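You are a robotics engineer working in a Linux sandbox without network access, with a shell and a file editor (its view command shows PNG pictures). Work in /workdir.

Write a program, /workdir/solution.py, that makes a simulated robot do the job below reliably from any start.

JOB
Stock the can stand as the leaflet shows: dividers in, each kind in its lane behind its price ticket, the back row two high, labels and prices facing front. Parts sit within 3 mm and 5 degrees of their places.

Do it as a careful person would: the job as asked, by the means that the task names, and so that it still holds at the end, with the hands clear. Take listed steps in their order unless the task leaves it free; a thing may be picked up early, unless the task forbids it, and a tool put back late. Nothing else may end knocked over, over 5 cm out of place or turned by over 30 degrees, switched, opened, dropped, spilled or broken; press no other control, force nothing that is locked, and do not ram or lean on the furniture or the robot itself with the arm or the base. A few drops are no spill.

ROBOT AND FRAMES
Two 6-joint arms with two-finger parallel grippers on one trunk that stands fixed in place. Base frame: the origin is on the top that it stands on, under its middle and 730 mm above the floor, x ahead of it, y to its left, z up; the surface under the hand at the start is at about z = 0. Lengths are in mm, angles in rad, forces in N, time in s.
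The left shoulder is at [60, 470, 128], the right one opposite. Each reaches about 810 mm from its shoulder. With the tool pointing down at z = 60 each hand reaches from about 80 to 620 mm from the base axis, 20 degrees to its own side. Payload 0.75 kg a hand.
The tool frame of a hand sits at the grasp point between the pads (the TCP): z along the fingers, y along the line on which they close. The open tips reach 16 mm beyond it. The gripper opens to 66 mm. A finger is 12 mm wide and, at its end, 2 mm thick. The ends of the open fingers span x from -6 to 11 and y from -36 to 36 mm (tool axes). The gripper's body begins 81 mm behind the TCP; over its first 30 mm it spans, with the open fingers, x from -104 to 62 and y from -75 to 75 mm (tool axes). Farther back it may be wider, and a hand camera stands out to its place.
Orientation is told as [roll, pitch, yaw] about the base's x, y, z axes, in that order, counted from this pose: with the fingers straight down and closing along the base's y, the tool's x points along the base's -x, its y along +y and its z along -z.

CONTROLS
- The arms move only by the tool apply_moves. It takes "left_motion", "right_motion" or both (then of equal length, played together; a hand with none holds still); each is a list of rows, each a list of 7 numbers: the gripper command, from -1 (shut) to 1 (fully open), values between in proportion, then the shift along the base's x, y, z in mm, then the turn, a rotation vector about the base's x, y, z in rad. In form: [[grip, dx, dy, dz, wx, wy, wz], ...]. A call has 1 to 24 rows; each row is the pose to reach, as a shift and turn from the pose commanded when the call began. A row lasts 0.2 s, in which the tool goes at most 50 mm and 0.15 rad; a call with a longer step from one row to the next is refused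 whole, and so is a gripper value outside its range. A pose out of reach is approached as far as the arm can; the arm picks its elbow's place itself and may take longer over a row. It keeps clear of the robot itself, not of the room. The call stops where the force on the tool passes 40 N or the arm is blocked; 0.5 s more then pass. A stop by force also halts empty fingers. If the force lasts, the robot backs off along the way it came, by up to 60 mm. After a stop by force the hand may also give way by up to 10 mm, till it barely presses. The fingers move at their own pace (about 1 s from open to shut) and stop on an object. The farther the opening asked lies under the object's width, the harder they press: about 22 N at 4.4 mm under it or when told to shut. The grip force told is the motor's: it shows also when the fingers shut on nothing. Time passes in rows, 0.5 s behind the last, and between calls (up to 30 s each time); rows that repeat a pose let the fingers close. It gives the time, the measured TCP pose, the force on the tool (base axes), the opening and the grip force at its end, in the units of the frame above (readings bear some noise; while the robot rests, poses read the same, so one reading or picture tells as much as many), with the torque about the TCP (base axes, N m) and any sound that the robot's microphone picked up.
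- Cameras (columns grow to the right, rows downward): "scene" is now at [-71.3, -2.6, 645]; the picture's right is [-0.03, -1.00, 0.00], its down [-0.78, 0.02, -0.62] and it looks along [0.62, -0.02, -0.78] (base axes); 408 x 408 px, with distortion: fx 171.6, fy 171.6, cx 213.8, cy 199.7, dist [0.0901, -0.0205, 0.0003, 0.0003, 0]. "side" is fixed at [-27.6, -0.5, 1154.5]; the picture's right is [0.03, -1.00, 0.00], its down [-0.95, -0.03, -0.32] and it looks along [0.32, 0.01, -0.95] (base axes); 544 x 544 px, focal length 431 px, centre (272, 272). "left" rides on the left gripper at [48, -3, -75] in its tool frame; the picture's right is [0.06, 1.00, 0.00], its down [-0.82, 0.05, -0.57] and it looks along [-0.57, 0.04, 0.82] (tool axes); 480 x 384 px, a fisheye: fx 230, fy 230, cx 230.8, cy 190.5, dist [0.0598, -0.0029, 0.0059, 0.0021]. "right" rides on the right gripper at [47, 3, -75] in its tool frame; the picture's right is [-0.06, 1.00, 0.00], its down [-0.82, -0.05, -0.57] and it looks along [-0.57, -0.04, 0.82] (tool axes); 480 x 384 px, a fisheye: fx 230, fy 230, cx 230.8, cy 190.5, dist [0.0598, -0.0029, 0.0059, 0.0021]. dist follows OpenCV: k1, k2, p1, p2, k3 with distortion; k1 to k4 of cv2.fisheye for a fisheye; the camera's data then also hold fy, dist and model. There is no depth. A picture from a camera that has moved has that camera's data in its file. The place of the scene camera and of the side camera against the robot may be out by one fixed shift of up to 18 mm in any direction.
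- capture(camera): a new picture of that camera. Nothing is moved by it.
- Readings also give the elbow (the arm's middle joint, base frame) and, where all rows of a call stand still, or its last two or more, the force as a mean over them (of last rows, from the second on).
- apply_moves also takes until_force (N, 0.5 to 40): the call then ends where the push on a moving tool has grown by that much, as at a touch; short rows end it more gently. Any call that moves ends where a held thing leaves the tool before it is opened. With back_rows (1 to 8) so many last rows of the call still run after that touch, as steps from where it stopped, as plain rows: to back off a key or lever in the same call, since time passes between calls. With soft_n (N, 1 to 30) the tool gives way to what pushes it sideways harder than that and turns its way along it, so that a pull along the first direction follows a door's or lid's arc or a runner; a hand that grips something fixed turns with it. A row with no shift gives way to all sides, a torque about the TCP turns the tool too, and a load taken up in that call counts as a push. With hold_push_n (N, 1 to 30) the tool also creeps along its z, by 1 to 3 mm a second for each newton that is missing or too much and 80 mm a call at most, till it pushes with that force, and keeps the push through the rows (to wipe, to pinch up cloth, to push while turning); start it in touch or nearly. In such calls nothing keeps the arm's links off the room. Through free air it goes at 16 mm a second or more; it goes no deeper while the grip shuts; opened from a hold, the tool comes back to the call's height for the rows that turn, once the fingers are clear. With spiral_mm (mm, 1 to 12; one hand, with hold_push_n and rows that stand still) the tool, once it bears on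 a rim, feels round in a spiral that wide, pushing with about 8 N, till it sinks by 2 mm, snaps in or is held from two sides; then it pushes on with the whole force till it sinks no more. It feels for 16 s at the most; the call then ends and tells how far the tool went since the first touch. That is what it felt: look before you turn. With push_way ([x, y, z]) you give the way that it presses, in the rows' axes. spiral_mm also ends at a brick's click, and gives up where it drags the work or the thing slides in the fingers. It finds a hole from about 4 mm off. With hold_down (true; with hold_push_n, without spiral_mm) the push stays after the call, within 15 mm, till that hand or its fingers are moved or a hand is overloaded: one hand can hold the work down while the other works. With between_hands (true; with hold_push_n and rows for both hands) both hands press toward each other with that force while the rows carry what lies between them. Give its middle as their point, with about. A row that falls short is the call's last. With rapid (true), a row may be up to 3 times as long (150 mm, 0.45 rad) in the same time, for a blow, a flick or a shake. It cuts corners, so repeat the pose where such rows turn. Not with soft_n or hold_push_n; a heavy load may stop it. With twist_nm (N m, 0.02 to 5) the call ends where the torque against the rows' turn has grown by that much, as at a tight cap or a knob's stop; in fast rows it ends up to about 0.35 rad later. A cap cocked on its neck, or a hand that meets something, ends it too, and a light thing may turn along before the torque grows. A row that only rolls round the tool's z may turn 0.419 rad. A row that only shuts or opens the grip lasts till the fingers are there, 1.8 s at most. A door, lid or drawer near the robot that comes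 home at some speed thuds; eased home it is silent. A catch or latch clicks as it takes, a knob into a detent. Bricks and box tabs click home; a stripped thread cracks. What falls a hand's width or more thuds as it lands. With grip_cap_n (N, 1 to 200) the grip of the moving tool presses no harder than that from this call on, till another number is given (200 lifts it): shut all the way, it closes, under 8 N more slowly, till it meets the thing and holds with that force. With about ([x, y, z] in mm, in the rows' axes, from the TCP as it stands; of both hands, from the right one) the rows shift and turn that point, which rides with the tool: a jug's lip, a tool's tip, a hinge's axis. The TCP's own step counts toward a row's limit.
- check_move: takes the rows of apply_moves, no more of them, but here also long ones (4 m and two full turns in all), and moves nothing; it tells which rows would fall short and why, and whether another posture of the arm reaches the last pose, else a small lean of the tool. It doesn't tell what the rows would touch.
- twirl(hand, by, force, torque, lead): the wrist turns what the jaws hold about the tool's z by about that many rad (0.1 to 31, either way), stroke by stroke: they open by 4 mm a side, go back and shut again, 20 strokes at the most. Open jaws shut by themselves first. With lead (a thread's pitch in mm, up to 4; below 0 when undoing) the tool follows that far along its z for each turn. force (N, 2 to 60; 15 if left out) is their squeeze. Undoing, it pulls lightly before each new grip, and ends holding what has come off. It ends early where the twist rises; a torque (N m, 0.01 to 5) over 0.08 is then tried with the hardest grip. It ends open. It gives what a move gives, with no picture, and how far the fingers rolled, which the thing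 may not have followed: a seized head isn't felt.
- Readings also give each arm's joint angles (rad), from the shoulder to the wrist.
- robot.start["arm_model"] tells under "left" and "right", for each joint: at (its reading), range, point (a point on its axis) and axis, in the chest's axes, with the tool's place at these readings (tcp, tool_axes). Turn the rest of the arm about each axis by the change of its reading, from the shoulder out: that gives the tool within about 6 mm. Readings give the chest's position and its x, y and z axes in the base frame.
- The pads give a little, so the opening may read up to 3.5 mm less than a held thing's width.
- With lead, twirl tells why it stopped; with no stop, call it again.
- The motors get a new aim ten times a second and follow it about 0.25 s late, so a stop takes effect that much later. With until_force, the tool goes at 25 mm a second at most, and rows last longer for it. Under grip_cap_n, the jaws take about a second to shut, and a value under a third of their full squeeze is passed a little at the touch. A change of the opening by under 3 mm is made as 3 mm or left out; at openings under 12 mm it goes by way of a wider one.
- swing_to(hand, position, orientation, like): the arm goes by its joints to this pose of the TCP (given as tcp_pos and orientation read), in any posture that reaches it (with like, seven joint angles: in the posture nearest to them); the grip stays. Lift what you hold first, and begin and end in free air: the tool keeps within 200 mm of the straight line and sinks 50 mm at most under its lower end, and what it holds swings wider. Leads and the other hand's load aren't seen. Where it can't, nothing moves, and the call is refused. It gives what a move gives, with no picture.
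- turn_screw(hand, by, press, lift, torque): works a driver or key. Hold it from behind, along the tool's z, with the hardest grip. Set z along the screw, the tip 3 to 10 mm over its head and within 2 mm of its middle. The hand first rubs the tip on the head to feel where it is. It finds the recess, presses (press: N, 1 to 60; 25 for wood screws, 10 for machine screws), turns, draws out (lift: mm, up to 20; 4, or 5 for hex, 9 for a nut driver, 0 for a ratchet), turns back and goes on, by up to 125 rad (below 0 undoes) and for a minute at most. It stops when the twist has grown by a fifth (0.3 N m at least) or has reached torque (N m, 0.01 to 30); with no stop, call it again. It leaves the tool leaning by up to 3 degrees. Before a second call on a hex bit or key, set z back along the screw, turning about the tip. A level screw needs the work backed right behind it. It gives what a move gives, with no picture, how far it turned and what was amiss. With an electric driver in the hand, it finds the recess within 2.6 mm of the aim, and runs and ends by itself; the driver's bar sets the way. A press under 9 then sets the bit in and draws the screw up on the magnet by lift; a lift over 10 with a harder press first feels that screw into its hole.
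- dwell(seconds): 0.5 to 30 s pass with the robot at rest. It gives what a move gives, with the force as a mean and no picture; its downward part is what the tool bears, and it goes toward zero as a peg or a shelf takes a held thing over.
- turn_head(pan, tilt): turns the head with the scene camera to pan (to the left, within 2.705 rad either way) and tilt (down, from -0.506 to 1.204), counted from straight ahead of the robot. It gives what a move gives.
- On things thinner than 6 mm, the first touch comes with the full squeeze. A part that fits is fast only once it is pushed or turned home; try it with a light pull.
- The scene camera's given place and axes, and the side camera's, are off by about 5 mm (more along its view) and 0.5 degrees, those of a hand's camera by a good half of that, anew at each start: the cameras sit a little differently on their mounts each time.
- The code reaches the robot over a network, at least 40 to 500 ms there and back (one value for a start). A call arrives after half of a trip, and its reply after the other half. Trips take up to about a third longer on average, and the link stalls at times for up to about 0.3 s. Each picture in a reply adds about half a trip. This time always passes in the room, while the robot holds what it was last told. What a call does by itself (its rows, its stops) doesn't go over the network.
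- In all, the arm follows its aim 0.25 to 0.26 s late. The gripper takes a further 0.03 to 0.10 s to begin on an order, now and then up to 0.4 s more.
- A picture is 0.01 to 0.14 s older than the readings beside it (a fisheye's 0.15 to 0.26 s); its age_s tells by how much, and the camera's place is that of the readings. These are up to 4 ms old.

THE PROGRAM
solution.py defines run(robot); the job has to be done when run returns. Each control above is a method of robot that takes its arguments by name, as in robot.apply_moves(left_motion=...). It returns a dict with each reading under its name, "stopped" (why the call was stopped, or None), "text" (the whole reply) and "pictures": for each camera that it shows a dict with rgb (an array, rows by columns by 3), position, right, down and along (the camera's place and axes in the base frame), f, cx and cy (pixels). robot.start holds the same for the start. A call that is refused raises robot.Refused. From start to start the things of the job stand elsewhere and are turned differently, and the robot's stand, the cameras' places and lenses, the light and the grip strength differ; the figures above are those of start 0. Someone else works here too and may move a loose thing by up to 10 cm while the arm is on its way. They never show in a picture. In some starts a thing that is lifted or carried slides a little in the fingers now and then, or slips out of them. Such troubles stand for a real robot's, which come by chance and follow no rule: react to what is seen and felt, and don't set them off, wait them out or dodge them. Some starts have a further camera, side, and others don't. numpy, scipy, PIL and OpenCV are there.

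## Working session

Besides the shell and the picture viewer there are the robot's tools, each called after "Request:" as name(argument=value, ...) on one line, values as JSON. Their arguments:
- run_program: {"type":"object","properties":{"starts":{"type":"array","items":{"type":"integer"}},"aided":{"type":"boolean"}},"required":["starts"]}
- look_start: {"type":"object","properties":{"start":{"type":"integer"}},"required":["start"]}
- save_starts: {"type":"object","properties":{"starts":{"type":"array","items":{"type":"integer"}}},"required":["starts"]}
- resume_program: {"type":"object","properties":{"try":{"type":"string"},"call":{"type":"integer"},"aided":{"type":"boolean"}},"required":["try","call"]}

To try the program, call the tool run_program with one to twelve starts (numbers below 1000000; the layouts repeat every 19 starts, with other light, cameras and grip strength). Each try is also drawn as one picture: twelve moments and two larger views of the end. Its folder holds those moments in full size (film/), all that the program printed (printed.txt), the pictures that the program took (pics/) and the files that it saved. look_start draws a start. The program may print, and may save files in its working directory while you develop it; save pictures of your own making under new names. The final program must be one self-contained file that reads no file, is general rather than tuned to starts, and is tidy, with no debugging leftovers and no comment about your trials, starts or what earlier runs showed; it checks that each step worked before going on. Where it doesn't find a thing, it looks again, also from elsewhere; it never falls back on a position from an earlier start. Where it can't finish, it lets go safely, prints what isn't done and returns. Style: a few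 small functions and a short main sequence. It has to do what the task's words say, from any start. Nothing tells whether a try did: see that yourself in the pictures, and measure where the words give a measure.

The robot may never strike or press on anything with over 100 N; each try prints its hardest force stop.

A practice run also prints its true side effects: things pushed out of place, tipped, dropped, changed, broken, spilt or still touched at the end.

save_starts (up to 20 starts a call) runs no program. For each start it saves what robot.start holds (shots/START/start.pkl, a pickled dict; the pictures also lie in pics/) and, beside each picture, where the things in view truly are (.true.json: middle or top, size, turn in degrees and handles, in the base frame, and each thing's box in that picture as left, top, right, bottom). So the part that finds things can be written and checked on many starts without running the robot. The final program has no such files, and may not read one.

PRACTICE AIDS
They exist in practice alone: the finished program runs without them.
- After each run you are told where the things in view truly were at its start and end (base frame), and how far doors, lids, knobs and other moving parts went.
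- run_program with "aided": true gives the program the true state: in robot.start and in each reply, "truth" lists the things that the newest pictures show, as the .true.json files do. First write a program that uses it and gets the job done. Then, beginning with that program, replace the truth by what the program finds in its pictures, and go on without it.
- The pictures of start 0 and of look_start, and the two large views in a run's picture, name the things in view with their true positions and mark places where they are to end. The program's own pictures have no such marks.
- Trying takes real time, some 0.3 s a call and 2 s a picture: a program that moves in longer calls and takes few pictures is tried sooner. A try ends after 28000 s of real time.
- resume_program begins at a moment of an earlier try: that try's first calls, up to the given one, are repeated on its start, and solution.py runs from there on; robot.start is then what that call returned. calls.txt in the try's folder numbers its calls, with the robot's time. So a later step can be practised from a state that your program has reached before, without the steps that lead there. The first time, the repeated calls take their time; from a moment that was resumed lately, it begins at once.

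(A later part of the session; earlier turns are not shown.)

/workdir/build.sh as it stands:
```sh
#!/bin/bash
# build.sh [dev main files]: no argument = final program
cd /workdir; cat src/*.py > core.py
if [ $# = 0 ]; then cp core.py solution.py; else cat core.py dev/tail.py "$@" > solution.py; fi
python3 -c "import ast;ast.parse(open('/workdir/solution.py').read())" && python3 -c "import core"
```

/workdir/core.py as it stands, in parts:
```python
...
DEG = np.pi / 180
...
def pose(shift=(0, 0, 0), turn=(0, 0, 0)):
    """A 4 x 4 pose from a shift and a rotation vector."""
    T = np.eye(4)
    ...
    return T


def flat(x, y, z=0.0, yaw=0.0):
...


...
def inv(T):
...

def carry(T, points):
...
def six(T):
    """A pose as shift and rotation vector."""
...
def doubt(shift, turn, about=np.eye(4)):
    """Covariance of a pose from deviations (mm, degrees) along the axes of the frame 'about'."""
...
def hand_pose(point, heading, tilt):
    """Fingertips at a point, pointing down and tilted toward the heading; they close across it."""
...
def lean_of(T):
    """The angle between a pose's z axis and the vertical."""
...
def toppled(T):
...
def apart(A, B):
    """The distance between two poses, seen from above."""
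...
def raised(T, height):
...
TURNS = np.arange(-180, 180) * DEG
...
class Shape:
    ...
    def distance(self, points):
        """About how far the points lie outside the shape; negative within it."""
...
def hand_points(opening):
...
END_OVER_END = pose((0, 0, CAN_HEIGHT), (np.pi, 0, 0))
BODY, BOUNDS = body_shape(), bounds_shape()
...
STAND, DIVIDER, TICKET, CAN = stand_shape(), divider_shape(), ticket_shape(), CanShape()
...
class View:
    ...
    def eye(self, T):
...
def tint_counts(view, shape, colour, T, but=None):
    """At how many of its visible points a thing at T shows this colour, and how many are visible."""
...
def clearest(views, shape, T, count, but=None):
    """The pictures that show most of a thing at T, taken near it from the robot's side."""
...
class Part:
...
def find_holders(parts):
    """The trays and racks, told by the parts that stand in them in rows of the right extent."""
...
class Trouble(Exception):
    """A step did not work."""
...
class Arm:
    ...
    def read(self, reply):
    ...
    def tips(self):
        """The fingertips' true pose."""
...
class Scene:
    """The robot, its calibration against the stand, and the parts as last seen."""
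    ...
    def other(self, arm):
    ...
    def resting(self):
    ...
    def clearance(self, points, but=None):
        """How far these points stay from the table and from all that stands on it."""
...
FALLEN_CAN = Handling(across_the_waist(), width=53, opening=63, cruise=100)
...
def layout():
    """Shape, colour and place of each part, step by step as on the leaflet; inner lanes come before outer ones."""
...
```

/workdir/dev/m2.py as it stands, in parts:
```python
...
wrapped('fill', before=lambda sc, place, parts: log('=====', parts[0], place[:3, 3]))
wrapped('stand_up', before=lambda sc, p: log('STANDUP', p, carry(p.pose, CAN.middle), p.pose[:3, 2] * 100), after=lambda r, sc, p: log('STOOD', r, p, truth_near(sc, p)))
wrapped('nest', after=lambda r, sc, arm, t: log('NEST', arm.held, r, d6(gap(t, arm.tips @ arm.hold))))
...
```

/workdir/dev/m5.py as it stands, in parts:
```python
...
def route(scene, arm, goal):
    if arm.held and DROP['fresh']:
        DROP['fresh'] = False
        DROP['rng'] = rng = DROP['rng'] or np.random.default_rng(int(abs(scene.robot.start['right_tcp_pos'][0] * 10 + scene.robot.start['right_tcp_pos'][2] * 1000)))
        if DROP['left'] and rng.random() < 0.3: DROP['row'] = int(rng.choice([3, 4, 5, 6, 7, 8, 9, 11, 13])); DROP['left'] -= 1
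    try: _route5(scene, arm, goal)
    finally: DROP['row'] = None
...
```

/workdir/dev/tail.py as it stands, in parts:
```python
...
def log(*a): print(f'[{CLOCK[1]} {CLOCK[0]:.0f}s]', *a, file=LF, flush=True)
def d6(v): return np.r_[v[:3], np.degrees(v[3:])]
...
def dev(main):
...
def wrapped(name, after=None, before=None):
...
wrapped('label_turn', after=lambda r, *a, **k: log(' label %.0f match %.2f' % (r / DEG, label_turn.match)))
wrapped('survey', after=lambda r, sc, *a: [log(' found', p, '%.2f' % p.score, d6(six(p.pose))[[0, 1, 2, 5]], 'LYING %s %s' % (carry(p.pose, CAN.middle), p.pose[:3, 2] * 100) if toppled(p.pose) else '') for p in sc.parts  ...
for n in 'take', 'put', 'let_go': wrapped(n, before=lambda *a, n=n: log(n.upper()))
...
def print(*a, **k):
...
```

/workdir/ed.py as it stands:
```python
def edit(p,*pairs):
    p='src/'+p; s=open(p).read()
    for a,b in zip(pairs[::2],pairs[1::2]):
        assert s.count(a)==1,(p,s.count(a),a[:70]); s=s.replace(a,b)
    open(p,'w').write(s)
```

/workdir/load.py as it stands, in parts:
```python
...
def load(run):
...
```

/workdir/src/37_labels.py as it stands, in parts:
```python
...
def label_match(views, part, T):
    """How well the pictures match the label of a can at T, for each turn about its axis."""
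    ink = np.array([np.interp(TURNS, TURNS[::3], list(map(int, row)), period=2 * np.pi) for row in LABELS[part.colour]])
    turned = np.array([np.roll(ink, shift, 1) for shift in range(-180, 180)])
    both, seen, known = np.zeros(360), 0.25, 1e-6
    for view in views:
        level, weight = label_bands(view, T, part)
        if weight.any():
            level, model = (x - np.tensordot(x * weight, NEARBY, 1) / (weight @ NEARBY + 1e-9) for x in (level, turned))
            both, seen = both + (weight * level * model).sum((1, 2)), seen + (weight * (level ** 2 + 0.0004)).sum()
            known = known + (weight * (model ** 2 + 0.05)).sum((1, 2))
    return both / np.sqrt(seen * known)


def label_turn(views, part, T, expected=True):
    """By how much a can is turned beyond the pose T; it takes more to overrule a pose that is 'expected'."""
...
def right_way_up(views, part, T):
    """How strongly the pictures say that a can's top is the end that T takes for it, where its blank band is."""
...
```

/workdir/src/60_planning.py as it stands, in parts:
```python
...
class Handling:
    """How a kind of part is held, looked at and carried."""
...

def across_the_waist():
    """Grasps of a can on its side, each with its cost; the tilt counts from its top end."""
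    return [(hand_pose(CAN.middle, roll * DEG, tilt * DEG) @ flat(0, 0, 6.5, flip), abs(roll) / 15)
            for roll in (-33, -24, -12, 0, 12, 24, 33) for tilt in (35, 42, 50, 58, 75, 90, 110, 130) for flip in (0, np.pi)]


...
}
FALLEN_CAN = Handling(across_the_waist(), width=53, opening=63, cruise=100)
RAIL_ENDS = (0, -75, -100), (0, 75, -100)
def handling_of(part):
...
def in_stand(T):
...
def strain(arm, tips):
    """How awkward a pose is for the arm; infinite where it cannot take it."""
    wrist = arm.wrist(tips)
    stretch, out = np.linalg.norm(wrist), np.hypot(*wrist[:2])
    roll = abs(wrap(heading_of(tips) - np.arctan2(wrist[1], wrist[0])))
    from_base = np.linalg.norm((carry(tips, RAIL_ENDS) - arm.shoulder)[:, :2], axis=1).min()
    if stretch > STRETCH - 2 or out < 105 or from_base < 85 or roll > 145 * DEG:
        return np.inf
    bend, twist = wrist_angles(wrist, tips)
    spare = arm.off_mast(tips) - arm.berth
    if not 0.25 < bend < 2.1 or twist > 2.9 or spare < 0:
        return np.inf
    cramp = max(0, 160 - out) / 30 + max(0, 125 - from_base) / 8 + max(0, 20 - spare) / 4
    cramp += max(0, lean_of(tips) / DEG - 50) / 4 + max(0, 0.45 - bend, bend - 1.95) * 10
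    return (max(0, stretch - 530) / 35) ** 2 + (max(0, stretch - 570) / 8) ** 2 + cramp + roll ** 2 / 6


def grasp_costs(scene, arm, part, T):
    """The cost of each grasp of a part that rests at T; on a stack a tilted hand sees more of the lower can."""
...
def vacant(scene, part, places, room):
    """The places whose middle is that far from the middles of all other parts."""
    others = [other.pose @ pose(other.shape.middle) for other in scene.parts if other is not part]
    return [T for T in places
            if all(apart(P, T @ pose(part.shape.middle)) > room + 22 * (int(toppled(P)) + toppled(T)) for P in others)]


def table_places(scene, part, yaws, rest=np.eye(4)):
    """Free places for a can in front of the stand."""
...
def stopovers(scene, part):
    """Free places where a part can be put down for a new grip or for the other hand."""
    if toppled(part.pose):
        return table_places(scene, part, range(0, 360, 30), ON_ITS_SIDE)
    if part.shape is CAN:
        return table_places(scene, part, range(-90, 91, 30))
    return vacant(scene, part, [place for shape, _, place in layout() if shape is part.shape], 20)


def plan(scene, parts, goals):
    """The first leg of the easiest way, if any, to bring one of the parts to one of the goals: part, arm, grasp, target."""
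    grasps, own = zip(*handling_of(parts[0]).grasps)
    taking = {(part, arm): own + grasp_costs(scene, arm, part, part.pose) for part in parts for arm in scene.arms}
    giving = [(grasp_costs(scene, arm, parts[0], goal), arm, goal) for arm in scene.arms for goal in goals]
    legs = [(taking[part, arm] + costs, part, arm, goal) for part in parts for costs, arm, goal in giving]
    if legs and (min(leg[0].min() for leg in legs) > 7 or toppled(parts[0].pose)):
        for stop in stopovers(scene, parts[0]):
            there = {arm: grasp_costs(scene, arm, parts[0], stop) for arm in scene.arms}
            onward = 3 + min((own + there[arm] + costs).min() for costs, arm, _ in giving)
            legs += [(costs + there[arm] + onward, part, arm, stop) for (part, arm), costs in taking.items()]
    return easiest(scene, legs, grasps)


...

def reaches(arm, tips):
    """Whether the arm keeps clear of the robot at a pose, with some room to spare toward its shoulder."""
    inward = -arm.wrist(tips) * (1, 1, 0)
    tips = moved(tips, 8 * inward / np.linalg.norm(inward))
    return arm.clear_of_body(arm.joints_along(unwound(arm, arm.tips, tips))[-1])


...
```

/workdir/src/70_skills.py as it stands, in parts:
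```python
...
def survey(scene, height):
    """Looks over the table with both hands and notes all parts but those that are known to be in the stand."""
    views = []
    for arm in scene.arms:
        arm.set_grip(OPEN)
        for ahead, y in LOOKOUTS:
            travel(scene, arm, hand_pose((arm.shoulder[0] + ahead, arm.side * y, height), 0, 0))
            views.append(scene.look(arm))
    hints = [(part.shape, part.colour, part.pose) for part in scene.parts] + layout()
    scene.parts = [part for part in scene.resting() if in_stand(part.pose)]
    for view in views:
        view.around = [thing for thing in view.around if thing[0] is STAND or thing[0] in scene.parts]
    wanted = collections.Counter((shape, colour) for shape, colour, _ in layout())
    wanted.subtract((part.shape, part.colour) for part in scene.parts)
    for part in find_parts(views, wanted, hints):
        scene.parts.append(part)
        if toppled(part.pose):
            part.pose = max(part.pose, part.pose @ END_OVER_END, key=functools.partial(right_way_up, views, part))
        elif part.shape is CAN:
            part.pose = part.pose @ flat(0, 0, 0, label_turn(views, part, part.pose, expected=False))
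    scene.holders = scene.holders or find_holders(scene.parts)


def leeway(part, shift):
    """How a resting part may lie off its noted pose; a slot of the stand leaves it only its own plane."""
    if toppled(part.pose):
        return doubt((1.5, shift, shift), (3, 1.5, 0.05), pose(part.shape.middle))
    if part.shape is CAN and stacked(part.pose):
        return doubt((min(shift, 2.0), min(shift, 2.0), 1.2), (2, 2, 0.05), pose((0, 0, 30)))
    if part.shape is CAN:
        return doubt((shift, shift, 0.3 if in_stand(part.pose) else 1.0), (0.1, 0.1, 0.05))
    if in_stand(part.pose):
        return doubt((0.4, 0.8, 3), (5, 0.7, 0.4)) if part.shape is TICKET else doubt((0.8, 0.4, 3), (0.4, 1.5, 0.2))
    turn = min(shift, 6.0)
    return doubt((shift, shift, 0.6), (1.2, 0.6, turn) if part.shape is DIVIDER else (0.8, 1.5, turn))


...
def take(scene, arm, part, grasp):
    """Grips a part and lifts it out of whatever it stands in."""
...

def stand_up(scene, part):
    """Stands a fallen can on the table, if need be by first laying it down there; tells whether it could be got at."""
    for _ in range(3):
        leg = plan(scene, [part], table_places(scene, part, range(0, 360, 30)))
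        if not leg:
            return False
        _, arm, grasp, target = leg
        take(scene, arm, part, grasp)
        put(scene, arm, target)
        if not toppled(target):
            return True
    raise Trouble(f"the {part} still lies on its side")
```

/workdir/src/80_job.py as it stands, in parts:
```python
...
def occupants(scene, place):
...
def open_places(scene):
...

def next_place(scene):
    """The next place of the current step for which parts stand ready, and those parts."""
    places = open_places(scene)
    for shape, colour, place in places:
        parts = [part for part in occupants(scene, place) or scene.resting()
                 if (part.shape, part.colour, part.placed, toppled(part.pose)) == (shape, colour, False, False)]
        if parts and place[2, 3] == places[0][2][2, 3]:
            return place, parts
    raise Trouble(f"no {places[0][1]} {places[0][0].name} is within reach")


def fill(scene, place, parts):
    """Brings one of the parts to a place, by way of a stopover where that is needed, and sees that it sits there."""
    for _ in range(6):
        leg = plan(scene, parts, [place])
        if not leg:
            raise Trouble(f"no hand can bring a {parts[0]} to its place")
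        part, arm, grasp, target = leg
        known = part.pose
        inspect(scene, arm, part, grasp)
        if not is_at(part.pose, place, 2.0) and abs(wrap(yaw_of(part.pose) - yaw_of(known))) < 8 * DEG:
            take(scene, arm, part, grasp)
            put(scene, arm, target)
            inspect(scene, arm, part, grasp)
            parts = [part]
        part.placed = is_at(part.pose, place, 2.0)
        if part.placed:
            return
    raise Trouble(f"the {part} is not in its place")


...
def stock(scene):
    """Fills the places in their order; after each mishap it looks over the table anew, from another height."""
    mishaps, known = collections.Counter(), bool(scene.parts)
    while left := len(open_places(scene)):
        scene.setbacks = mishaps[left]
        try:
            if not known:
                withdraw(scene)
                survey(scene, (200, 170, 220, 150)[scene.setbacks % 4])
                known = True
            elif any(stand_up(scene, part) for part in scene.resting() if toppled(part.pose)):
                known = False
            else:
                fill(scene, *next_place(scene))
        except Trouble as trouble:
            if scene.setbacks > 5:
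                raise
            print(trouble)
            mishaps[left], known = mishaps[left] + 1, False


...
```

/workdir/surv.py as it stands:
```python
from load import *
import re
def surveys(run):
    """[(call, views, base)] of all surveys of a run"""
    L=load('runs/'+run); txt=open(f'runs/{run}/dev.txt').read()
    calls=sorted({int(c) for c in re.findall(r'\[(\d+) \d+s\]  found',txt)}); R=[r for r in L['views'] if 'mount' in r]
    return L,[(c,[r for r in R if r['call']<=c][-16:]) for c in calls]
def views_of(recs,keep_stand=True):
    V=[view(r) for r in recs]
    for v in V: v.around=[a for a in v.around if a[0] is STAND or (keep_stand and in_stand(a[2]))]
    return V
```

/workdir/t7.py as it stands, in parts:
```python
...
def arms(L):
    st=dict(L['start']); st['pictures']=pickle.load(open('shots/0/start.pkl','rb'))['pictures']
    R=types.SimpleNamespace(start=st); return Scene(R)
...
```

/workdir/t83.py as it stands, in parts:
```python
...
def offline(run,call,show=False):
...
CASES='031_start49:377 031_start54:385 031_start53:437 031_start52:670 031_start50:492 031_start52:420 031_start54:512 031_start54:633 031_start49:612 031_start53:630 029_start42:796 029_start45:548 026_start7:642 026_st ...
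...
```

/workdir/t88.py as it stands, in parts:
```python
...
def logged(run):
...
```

```bash
cd /workdir && python3 - <<'EOF'
from ed import edit
edit('60_planning.py','''def across_the_waist():
    """Grasps of a can on its side, each with its cost; the tilt counts from its top end."""
    return [(hand_pose(CAN.middle, roll * DEG, tilt * DEG) @ flat(0, 0, 6.5, flip), abs(roll) / 15)
            for roll in (-33, -24, -12, 0, 12, 24, 33) for tilt in (35, 42, 50, 58, 75, 90, 110, 130) for flip in (0, np.pi)]
''','''def along_one_side():
    """Grasps of a fallen can, each with its cost; the tilt counts from its top end."""
    return [(hand_pose(CAN.middle + (0, 0, off), 0, tilt * DEG) @ flat(0, 0, 6.5, flip), (off / 11) ** 2)
            for tilt in (10, 25, 35, 42, 50, 58, 75, 90, 110, 122, 135) for off in (-20, -10, 0, 10, 20) for flip in (0, np.pi)
            if off * np.cos(tilt * DEG) > -4]
''','Handling(across_the_waist(),','Handling(along_one_side(),',
'''    wrist = arm.wrist(tips)
    stretch, out = np.linalg.norm(wrist), np.hypot(*wrist[:2])
''','''    if tips[2, 2] > -0.45 or abs(tips[2, 1]) > 0.6:
        return np.inf
    wrist = arm.wrist(tips)
    stretch, out = np.linalg.norm(wrist), np.hypot(*wrist[:2])
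''','''    cramp += max(0, lean_of(tips) / DEG - 50) / 4 + max(0, 0.45 - bend, bend - 1.95) * 10
''','''    cramp += max(0, lean_of(tips) / DEG - 50) / 4 + max(0, 0.45 - bend, bend - 1.95) * 10 + 4 * abs(tips[2, 1])
''')
s=open('src/60_planning.py').read()
a=s.index('def plan('); b=s.index('def reaches(')
edit('60_planning.py',s[a:b],'''def spins(part):
    """The poses that a part may be taken to have: a fallen can may be gripped from any side."""
    return [part.pose @ flat(0, 0, 0, turn) for turn in (TURNS[::10] if toppled(part.pose) else [0])]


def plan(scene, parts, goals):
    """The first leg of the easiest way, if any, to bring one of the parts to one of the goals: part, arm, grasp, target."""
    grasps, own = zip(*handling_of(parts[0]).grasps)
    taking = [(own + grasp_costs(scene, arm, part, T), part, T, arm) for part in parts for T in spins(part) for arm in scene.arms]
    giving = [(grasp_costs(scene, arm, parts[0], goal), arm, goal) for arm in scene.arms for goal in goals]
    direct = min([np.min(costs + take[0]) for costs, arm, _ in giving for take in taking if take[3] is arm], default=0)
    if giving and (direct > 7 or toppled(parts[0].pose)):
        last_legs = giving[:]
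        for stop in stopovers(scene, parts[0]):
            there = {arm: grasp_costs(scene, arm, parts[0], stop) for arm in scene.arms}
            onward = 3 + min((own + there[arm] + costs).min() for costs, arm, _ in last_legs)
            giving += [(costs + onward, arm, stop) for arm, costs in there.items()]
    return easiest(scene, [(take[0] + costs, *take[1:], goal) for take in taking for costs, arm, goal in giving if take[3] is arm], grasps)


def easiest(scene, legs, grasps):
    """The cheapest leg and grasp, varied after setbacks; the steep poses for a fallen can are put to the robot first."""
    whim = np.random.default_rng(scene.setbacks).uniform(0, 3 * max(0, scene.setbacks - 1), len(grasps))
    costs = np.array([leg[0] + whim for leg in legs])
    while costs.min(initial=np.inf) < np.inf:
        row, column = np.unravel_index(costs.argmin(), costs.shape)
        (_, part, start, arm, target), grasp = legs[row], grasps[column]
        if toppled(start) and not reaches(arm, start @ grasp):
            costs[[leg[3] is arm and leg[2] is start for leg in legs], column] = np.inf
        elif toppled(start) and not reaches(arm, target @ grasp):
            costs[[leg[3] is arm and leg[4] is target for leg in legs], column] = np.inf
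        else:
            part.pose = start
            return part, arm, grasp, target
    return None


''')
edit('70_skills.py','''    scene.parts = [part for part in scene.resting() if in_stand(part.pose)]
''','''    scene.parts = [part for part in scene.resting() if in_stand(part.pose) and not toppled(part.pose) and not gone(views, part)]
''','''        if toppled(part.pose):
            part.pose = max(part.pose, part.pose @ END_OVER_END, key=functools.partial(right_way_up, views, part))
        elif part.shape is CAN:
            part.pose = part.pose @ flat(0, 0, 0, label_turn(views, part, part.pose, expected=False))
    scene.holders = scene.holders or find_holders(scene.parts)
''','''        if part.shape is CAN:
            part.pose = oriented(views, part)
    scene.holders = scene.holders or find_holders(scene.parts)


def gone(views, part):
    """Whether the pictures show enough of a part's place to tell that it has left it."""
    hits, count = sum(tint_counts(view, part.shape, part.colour, part.pose, part) for view in clearest(views, part.shape, part.pose, 5, part))
    return count > 60 and hits < 0.25 * count
''','''        return doubt((1.5, shift, shift), (3, 1.5, 0.05), pose(part.shape.middle))
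''','''        return doubt((shift, shift, 1.5), (1.5, 1.5, 3), pose(part.shape.middle, six(inv(part.pose))[3:]))
''','''def stand_up(scene, part):
    """Stands a fallen can on the table, if need be by first laying it down there; tells whether it could be got at."""''','''def rescue(scene, part):
    """Stands a stray can on the table, if need be by first laying it down there; tells whether it could be got at."""''')
open('src/37_labels.py','a').write('''

def oriented(views, part):
    """A can's pose with its top end and its front where the label shows them; an upright can is seldom upside down."""
    T, flipped = part.pose, part.pose @ END_OVER_END
    if right_way_up(views, part, flipped) > right_way_up(views, part, T) + 0.35 * (not toppled(T)):
        return flipped
    return T @ flat(0, 0, 0, label_turn(views, part, T, expected=False))
''')
s=open('src/80_job.py').read()
a=s.index('def next_place('); b=s.index('def fill(')
edit('80_job.py',s[a:b],'''def current_step(scene):
    """The open places of the first step that is not done; the places of a step lie at one height."""
    places = open_places(scene)
    return [entry for entry in places if entry[2][2, 3] == places[0][2][2, 3]]


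def strays(scene):
    """The cans that lie or lean, or that stand in the stand where they are not wanted; the highest first."""
    wanted = [part for _, colour, place in current_step(scene) for part in occupants(scene, place) if part.colour == colour]
    cans = [part for part in scene.resting() if part.shape is CAN and not part.placed]
    return sorted([can for can in cans if toppled(can.pose) or in_stand(can.pose) and can not in wanted], key=top_of)[::-1]


def next_place(scene):
    """The next place of the current step for which parts stand ready, and those parts."""
    for shape, colour, place in current_step(scene):
        parts = [part for part in occupants(scene, place) or scene.resting()
                 if (part.shape, part.colour, part.placed, toppled(part.pose)) == (shape, colour, False, False)]
        if parts:
            return place, parts
    raise Trouble(f"no {colour} {shape.name} is within reach")


''','''any(stand_up(scene, part) for part in scene.resting() if toppled(part.pose))''','''any(rescue(scene, part) for part in strays(scene))''')
s=open('dev/m2.py').read().replace("wrapped('stand_up'","wrapped('rescue'"); open('dev/m2.py','w').write(s)
EOF
./build.sh; cat > t82.py <<'EOF'
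# dry run on logged surveys: can the strays be rescued?
from t83 import *
import types
for a in CASES[int(sys.argv[1])::2]:
    run,call=a.split(':'); f=f'/tmp/sc_{run}_{call}.pkl'
    if not os.path.exists(f):
        import io,contextlib
        with contextlib.redirect_stdout(io.StringIO()): L,V,P=offline(run,int(call))
        for p in P:
            if p.shape is CAN: p.pose=oriented(V,p)
        first=next(iter(__import__('t88').logged(run).values()))
        pickle.dump((L['start'],V[-1].rec['state'],[(p.shape.name.upper(),p.colour,p.pose,False) for p in P]+[(k[1].name.upper(),k[0][0],k[2],True) for k in V[0].around[1:] if k[0] not in P],[(p.shape.name.upper(),p.pose) for p in first]),open(f,'wb'))
    st,state,P,first=pickle.load(open(f,'rb')); st['pictures']=pickle.load(open('shots/0/start.pkl','rb'))['pictures']
    sc=Scene(types.SimpleNamespace(start=st,check_move=lambda **k:{'text':''})); sc.state[:]=state
    for n,k,T,placed in P: sc.parts.append(Part(SH[n],k,T)); sc.parts[-1].placed=placed
    sc.holders=find_holders([Part(SH[n],'',T) for n,T in first])
    for p in strays(sc):
        o=f'{a[4:]} {p} {carry(p.pose,CAN.middle)} ax {p.pose[:3,2]*100}'; t=time.time()
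        for i in range(3):
            leg=plan(sc,[p],table_places(sc,p,range(0,360,30)))
            if not leg: o+=' FAIL'; break
            _,arm,g,target=leg; tips=p.pose@g
            o+=' | %s tau %.0f z %.0f lean %.0f roll %.0f room %.0f cost %.1f'%(arm.name[0],np.degrees(np.arccos(-g[2,2])),(g@pose((0,0,-6.5)))[2,3],lean_of(tips)/DEG,np.degrees(np.arcsin(tips[2,1])),sc.clearance(carry(tips,hand_points(63)),p),strain(arm,tips)); p.pose=target
            if not toppled(target): break
        print(re.sub(' +',' ',o),'%.0fs'%(time.time()-t),flush=True); sc.parts.remove(p)
EOF
(timeout 570 python3 t82.py 0 > /tmp/a.txt 2>&1 & timeout 570 python3 t82.py 1 > /tmp/b.txt 2>&1; wait); cat /tmp/a.txt /tmp/b.txt
```

```text
/workdir/core.py:572: RuntimeWarning: overflow encountered in multiply
  misses *= [np.linalg.norm(hearts - view.pose[:3, 3], axis=1) / view.focal[0] for view in views]
start49:377 red can [ 34.4 -28.2 64.6] ax [-70.3 7.2 70.8] | r tau 25 z 54 lean 20 roll 4 room 9 cost 0.6 3s
start53:437 blue can [ 33.4 103.6 67. ] ax [ 71.6 -14.9 -68.2] FAIL 2s
start50:492 yellow can [ 192.9 -276.2 26.8] ax [98.8 15.2 -1.5] FAIL 2s
start54:512 red can [ 55.5 -32.5 67.9] ax [48.9 -4.2 87.1] | r tau 50 z 64 lean 21 roll -1 room 2 cost 0.3 3s
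start54:512 blue can [ 50.9 178.1 60.4] ax [ 6.8 -50.3 86.1] | l tau 25 z 44 lean 6 roll -1 room 12 cost 0.1 3s
start49:612 red can [ 34.4 -28.3 63.5] ax [-68.8 7.8 72.2] | r tau 10 z 64 lean 34 roll -11 room 8 cost 1.0 2s
start49:612 red can [-61.6 128.8 25.8] ax [-25.7 96.6 -0.2] | l tau 42 z 44 lean 49 roll -13 room 11 cost 0.9 2s
start42:796 green can [ 194.7 -319.4 50.2] ax [14.8 82.5 54.5] | r tau 50 z 44 lean 8 roll 3 room 8 cost 0.5 2s
start7:642 red can [-84.8 75. 26.2] ax [-82.8 56.1 0.4] | l tau 50 z 44 lean 40 roll -4 room 16 cost 0.4 3s
start0:930 blue can [ 64.1 203.2 49.9] ax [ -8.4 -99.6 -2.1] FAIL 2s
start0:930 green can [ 173.6 -187.8 24.2] ax [-1.7 99.9 4.6] FAIL 2s
/workdir/core.py:572: RuntimeWarning: overflow encountered in multiply
  misses *= [np.linalg.norm(hearts - view.pose[:3, 3], axis=1) / view.focal[0] for view in views]
start54:385 red can [ 50.9 -32.1 67.8] ax [41.1 -2.2 91.1] | r tau 50 z 64 lean 26 roll -1 room 7 cost 0.3 3s
start52:420 blue can [ 83. 294.9 44.8] ax [-4.6 81. 58.4] | l tau 50 z 44 lean 4 roll -0 room 18 cost 0.2 2s
start54:633 red can [ 55.5 -32.7 67.9] ax [48.8 -3.3 87.2] | r tau 50 z 64 lean 21 roll -1 room 3 cost 0.3 3s
start54:633 blue can [ -98.8 -146.8 25.7] ax [-100. -1.7 1. ] | r tau 50 z 44 lean 40 roll -5 room 15 cost 0.7 2s
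start53:630 blue can [ 33.9 103. 65.8] ax [ 72.4 -12.3 -67.9] FAIL 3s
start53:630 green can [-170.1 364.1 27.7] ax [-99.1 -13.4 2.9] | l tau 50 z 44 lean 40 roll -12 room 13 cost 5.9 3s
start45:548 yellow can [ -62.6 -354.1 30. ] ax [-98.8 15.3 -0.4] FAIL 2s
start0:434 blue can [ 64.2 203. 49.6] ax [ -8.4 -99.6 -1.4] | r tau 50 z 44 lean 46 roll -23 room 6 cost 2.5 2s
start52:735 green can [ 378.4 -203.9 28.7] ax [ 55.1 -83.4 -1.9] FAIL 1s
```

```bash
cd /workdir && python3 - <<'EOF'
from ed import edit
edit('35_finding.py','    misses *= [np','    misses = misses * [np')
EOF
./build.sh; cat > t89.py <<'EOF'
from t83 import *
import types
def scene_of(a):
    run,call=a.split(':'); st,state,P,first=pickle.load(open(f'/tmp/sc_{run}_{call}.pkl','rb')); st['pictures']=pickle.load(open('shots/0/start.pkl','rb'))['pictures']
    sc=Scene(types.SimpleNamespace(start=st,check_move=lambda **k:{'text':''})); sc.state[:]=state
    for n,k,T,placed in P: sc.parts.append(Part(SH[n],k,T)); sc.parts[-1].placed=placed
    sc.holders=find_holders([Part(SH[n],'',T) for n,T in first]); return sc
def limit(sc,pts,but):
    th=[('stand',STAND,np.eye(4)),('bounds',BOUNDS,np.eye(4))]+[('holder%d'%i,s,T) for i,(s,T) in enumerate(sc.holders)]+[(str(p),p.shape,p.pose) for p in sc.resting() if p is not but]
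    return min([(round(pts[:,2].min()),'table')]+[(round(s.distance(carry(inv(T),pts)).min()),n) for n,s,T in th])
if __name__=='__main__':
 for a in '031_start53:437 031_start50:492 026_start0:930 029_start45:548'.split():
  sc=scene_of(a)
  for p in strays(sc):
    print(a,p,carry(p.pose,CAN.middle),'shoulder',sc.right.shoulder)
    for arm in sc.arms:
        out=[]
        for T in spins(p):
            for g,own in FALLEN_CAN.grasps:
                tips=T@g; s=max(strain(arm,tips),strain(arm,raised(tips,max(25,100-T[2,3]))))
                if s<np.inf: out.append((limit(sc,carry(tips,hand_points(63)),p),round(s,1),round(np.degrees(np.arccos(-g[2,2]))),round((g@pose((0,0,-6.5)))[2,3]),round(np.degrees(np.arcsin(tips[2,1]))),g[1,1]))
        print('  ',arm.name,len(out),*sorted(out)[::-1][:3])
EOF
python3 t89.py | sed 's/np.float64//g'
```

```text
031_start53:437 blue can [ 33.4 103.6  67. ] shoulder [-232.4 -439.6  128. ]
   left 227 ((16, 'yellow ticket'), (1.4), 135, 24, -7, (-1.0)) ((16, 'yellow ticket'), (0.6), 135, 24, 7, (1.0)) ((16, 'blue ticket'), (1.6), 122, 24, -7, (-0.9999999999999999))
   right 114 ((13, 'blue ticket'), (4.8), 135, 24, 14, (1.0)) ((13, 'blue ticket'), (4.8), 135, 24, -14, (-1.0)) ((12, 'blue ticket'), (5.2), 122, 24, -14, (-0.9999999999999999))
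031_start50:492 yellow can [ 192.9 -276.2   26.8] shoulder [-237.  -440.7  128.2]
   left 0
   right 127 ((9, 'table'), (1.4), 110, 24, -20, (1.0)) ((7, 'green can'), (0.7), 110, 24, -10, (1.0)) ((5, 'holder1'), (1.4), 90, 64, 20, (1.0))
026_start0:930 blue can [ 64.1 203.2  49.9] shoulder [-232.  -440.1  128.2]
   left 352 ((19, 'holder2'), (0.9), 122, 24, -3, (-0.9999999999999999)) ((19, 'holder2'), (0.9), 110, 24, -3, (-1.0)) ((19, 'holder2'), (0.5), 135, 24, 3, (1.0))
   right 55 ((-13, 'blue can'), (3.1), 58, 64, -33, (-1.0)) ((-14, 'blue can'), (13.0), 58, 44, -23, (-1.0)) ((-14, 'blue can'), (7.0), 58, 44, -33, (-1.0))
026_start0:930 green can [ 173.6 -187.8   24.2] shoulder [-232.  -440.1  128.2]
   left 0
   right 350 ((4, 'table'), (2.4), 90, 24, 24, (-1.0)) ((4, 'bounds'), (1.5), 122, 24, 14, (-0.9999999999999999)) ((4, 'bounds'), (1.2), 122, 24, -14, (0.9999999999999999))
029_start45:548 yellow can [ -62.6 -354.1   30. ] shoulder [-240.6 -391.3  128. ]
   left 0
   right 234 ((11, 'green can'), (1.0), 90, 24, 15, (-1.0)) ((10, 'holder1'), (0.4), 90, 24, 5, (-1.0)) ((8, 'holder1'), (0.4), 90, 34, 5, (-1.0))
```

```bash
cd /workdir && python3 - <<'EOF'
from ed import edit
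edit('60_planning.py','''    """The places whose middle is that far from the middles of all other parts."""
    others = [other.pose @ pose(other.shape.middle) for other in scene.parts if other is not part]
    return [T for T in places
            if all(apart(P, T @ pose(part.shape.middle)) > room + 22 * (int(toppled(P)) + toppled(T)) for P in others)]
''','''    """The places whose middle is that far from the middles of the other parts, on the table or in the stand alike."""
    others = [other.pose @ pose(other.shape.middle) for other in scene.parts if other is not part]
    return [T for T in places if all(apart(P, T @ pose(part.shape.middle)) > room + 22 * (int(toppled(P)) + toppled(T))
                                     for P in others if in_stand(P) == in_stand(T))]
''')
EOF
./build.sh; (timeout 570 python3 t82.py 0 > /tmp/a.txt 2>&1 & timeout 570 python3 t82.py 1 > /tmp/b.txt 2>&1; wait); cat /tmp/a.txt /tmp/b.txt | grep -E "\|.*\||FAIL"
```

```text
start53:437 blue can [ 33.4 103.6 67. ] ax [ 71.6 -14.9 -68.2] | l tau 135 z 34 lean 7 roll 7 room 8 cost 0.6 | r tau 42 z 44 lean 48 roll -0 room 11 cost 0.1 11s
start50:492 yellow can [ 192.9 -276.2 26.8] ax [98.8 15.2 -1.5] | r tau 110 z 24 lean 22 roll -10 room 7 cost 0.7 | r tau 50 z 44 lean 40 roll 0 room 19 cost 0.1 10s
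start0:930 blue can [ 64.1 203.2 49.9] ax [ -8.4 -99.6 -2.1] | l tau 122 z 44 lean 31 roll 3 room 16 cost 0.4 | r tau 42 z 44 lean 48 roll -0 room 11 cost 0.1 10s
start0:930 green can [ 173.6 -187.8 24.2] ax [-1.7 99.9 4.6] | r tau 110 z 44 lean 32 roll 24 room 3 cost 3.2 | r tau 42 z 44 lean 48 roll -0 room 11 cost 0.1 9s
start53:630 blue can [ 33.9 103. 65.8] ax [ 72.4 -12.3 -67.9] | l tau 135 z 24 lean 7 roll -7 room 8 cost 0.6 | r tau 42 z 44 lean 48 roll -0 room 11 cost 0.1 11s
start53:630 green can [-170.1 364.1 27.7] ax [-99.1 -13.4 2.9] | l tau 122 z 44 lean 36 roll -12 room 13 cost 1.7 | r tau 42 z 44 lean 48 roll -0 room 11 cost 0.1 10s
start45:548 yellow can [ -62.6 -354.1 30. ] ax [-98.8 15.3 -0.4] | r tau 90 z 34 lean 5 roll 5 room 8 cost 0.4 | r tau 50 z 44 lean 40 roll -0 room 11 cost 0.1 10s
start0:434 blue can [ 64.2 203. 49.6] ax [ -8.4 -99.6 -1.4] | l tau 122 z 44 lean 32 roll -7 room 12 cost 0.7 | r tau 42 z 44 lean 48 roll -0 room 11 cost 0.1 10s
start52:735 green can [ 378.4 -203.9 28.7] ax [ 55.1 -83.4 -1.9] FAIL 2s
```

```bash
cd /workdir && python3 - <<'EOF'
from ed import edit
edit('70_skills.py','''    scene.holders = scene.holders or find_holders(scene.parts)
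''','''    scene.holders = scene.holders or find_holders(scene.parts)
    if len(scene.parts) < len(layout()) and scene.setbacks < 3:
        raise Trouble("not all parts were found")
''')
edit('60_planning.py','uniform(0, 3 * max(','uniform(0, 1.5 * max(')
s=open('dev/m5.py').read().replace('rng.random() < 0.3','rng.random() < 0.33').replace('[3, 4, 5, 6, 7, 8, 9, 11, 13]','[5, 6, 7, 8, 9, 10, 12, 14]'); open('dev/m5.py','w').write(s)
s=open('dev/tail.py').read()
a=s.index("wrapped('survey'"); b=s.index('\n',a)
s=s[:a]+'''_survey = survey
def survey(sc, *a):
    try: _survey(sc, *a)
    finally: [log(' found', p, '%.2f' % p.score, d6(six(p.pose))[[0, 1, 2, 5]], 'LYING %s %s' % (carry(p.pose, CAN.middle), p.pose[:3, 2] * 100) if toppled(p.pose) else '') for p in sc.parts if not p.placed]
wrapped('gone', after=lambda r, V, p: r and log('PRINT GONE', p, p.pose[:3, 3]))'''+s[b:]
open('dev/tail.py','w').write(s)
EOF
cat > t90.py <<'EOF'
# 'gone' on logged surveys: placed parts must not be taken for gone
from surv import *
import sys
for run in sys.argv[1:]:
    L=load('runs/'+run); R=[r for r in L['views'] if 'mount' in r]; txt=open(f'runs/{run}/dev.txt').read()
    for c in sorted({int(c) for c in re.findall(r'\[(\d+) \d+s\]  found',txt)})[1:5]:
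        V=views_of([r for r in R if r['call']<=c][-20:]); o=[]
        for k,sh,T,_ in V[0].around[1:]:
            h,n=sum(tint_counts(v,sh,k[0],T,next(a[0] for a in v.around[1:] if a[0]==k)) for v in clearest(V,sh,T,5,k)) if 0 else (0,0)
            p=Part(sh,k[0],T)
            for v in V: v.around=[(p if a[0]==k else a[0],*a[1:]) for a in v.around]
            h,n=sum(tint_counts(v,sh,k[0],T,p) for v in clearest(V,sh,T,5,p)); o.append((round(h/(n+1),2),int(n),k[0][0]+sh.name[0]))
        print(run,c,*sorted(o)[:4])
EOF
./build.sh; python3 t90.py 031_start50 031_start52 031_start53 031_start54 031_start49 029_start42 029_start45| sed 's/np.float64//g'
```

```text
031_start50 311 ((0.89), 299, 'gt') ((0.96), 245, 'rt') ((0.97), 129, 'wd') ((0.99), 137, 'wd')
031_start50 413 ((0.51), 110, 'wd') ((0.82), 273, 'yc') ((0.88), 299, 'gt') ((0.97), 244, 'rt')
031_start50 535 ((0.54), 99, 'wd') ((0.77), 273, 'yc') ((0.82), 114, 'wd') ((0.88), 345, 'gc')
031_start50 861 ((0.22), 36, 'wd') ((0.69), 73, 'wd') ((0.7), 72, 'wd') ((0.74), 226, 'yc')
031_start52 462 ((0.49), 96, 'wd') ((0.86), 219, 'yc') ((0.87), 194, 'rc') ((0.88), 318, 'gc')
031_start52 529 ((0.59), 92, 'wd') ((0.85), 221, 'yc') ((0.88), 233, 'rc') ((0.89), 168, 'rt')
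031_start52 585 ((0.62), 95, 'wd') ((0.85), 291, 'yc') ((0.88), 245, 'rc') ((0.88), 276, 'gc')
031_start52 713 ((0.1), 28, 'wd') ((0.8), 136, 'wd') ((0.8), 218, 'yc') ((0.86), 224, 'yc')
031_start53 479 ((0.61), 264, 'bt') ((0.72), 88, 'wd') ((0.77), 204, 'yt') ((0.83), 226, 'yc')
031_start53 586 ((0.6), 264, 'bt') ((0.67), 114, 'wd') ((0.75), 66, 'wd') ((0.76), 207, 'yt')
031_start53 673 ((0.4), 29, 'wd') ((0.6), 267, 'bt') ((0.64), 115, 'wd') ((0.77), 207, 'yt')
031_start53 749 ((0.23), 29, 'wd') ((0.62), 115, 'wd') ((0.63), 295, 'bt') ((0.77), 214, 'yt')
031_start54 428 ((0.53), 111, 'wd') ((0.85), 279, 'gt') ((0.88), 231, 'yc') ((0.93), 213, 'rt')
031_start54 554 ((0.42), 95, 'wd') ((0.82), 178, 'rc') ((0.85), 236, 'yc') ((0.86), 283, 'gt')
031_start54 619 ((0.41), 97, 'wd') ((0.81), 176, 'rc') ((0.83), 284, 'gt') ((0.85), 229, 'yc')
031_start54 675 ((0.54), 100, 'wd') ((0.79), 281, 'yc') ((0.83), 199, 'rc') ((0.86), 288, 'gc')
031_start49 420 ((0.73), 133, 'wd') ((0.77), 243, 'yt') ((0.84), 246, 'yc') ((0.9), 293, 'gt')
031_start49 555 ((0.62), 111, 'wd') ((0.77), 243, 'yt') ((0.79), 251, 'yc') ((0.83), 283, 'gc')
031_start49 655 ((0.56), 87, 'wd') ((0.77), 242, 'yt') ((0.77), 246, 'yc') ((0.81), 119, 'wd')
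031_start49 718 ((0.58), 87, 'wd') ((0.74), 244, 'yc') ((0.77), 246, 'yt') ((0.77), 250, 'yc')
029_start42 380 ((0.93), 172, 'rt') ((0.94), 281, 'gt') ((0.99), 130, 'wd') ((0.99), 143, 'wd')
029_start42 576 ((0.56), 71, 'wd') ((0.66), 139, 'wd') ((0.83), 261, 'rc') ((0.84), 236, 'yc')
029_start42 837 ((0.18), 39, 'wd') ((0.49), 58, 'wd') ((0.76), 179, 'yc') ((0.81), 179, 'yc')
029_start42 880 ((0.22), 50, 'wd') ((0.55), 73, 'wd') ((0.77), 246, 'yc') ((0.78), 240, 'rc')
029_start45 591 ((0.26), 30, 'wd') ((0.68), 73, 'wd') ((0.8), 190, 'yc') ((0.83), 227, 'yc')
029_start45 639 ((0.17), 45, 'wd') ((0.67), 90, 'wd') ((0.76), 242, 'yc') ((0.81), 261, 'yc')
029_start45 688 ((0.23), 21, 'wd') ((0.67), 66, 'wd') ((0.81), 164, 'yc') ((0.81), 207, 'yc')
029_start45 736 ((0.31), 38, 'wd') ((0.76), 234, 'yc') ((0.78), 84, 'wd') ((0.83), 252, 'yc')
```

```bash
cd /workdir && python3 - <<'EOF'
from ed import edit
edit('70_skills.py','''    """Whether the pictures show enough of a part's place to tell that it has left it."""
    hits, count = sum(tint_counts(view, part.shape, part.colour, part.pose, part) for view in clearest(views, part.shape, part.pose, 5, part))
    return count > 60 and hits < 0.25 * count
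''','''    """Whether a can has been knocked out of its place, as far as the pictures show that."""
    near = clearest(views, part.shape, part.pose, 5, part)
    hits, count = sum(tint_counts(view, part.shape, part.colour, part.pose, part) for view in near)
    return part.shape is CAN and count > 60 and hits < 0.35 * count
''')
EOF
./build.sh dev/m2.py dev/m5.py; cp -r src src_bak_032
```

```text
(no output)
```

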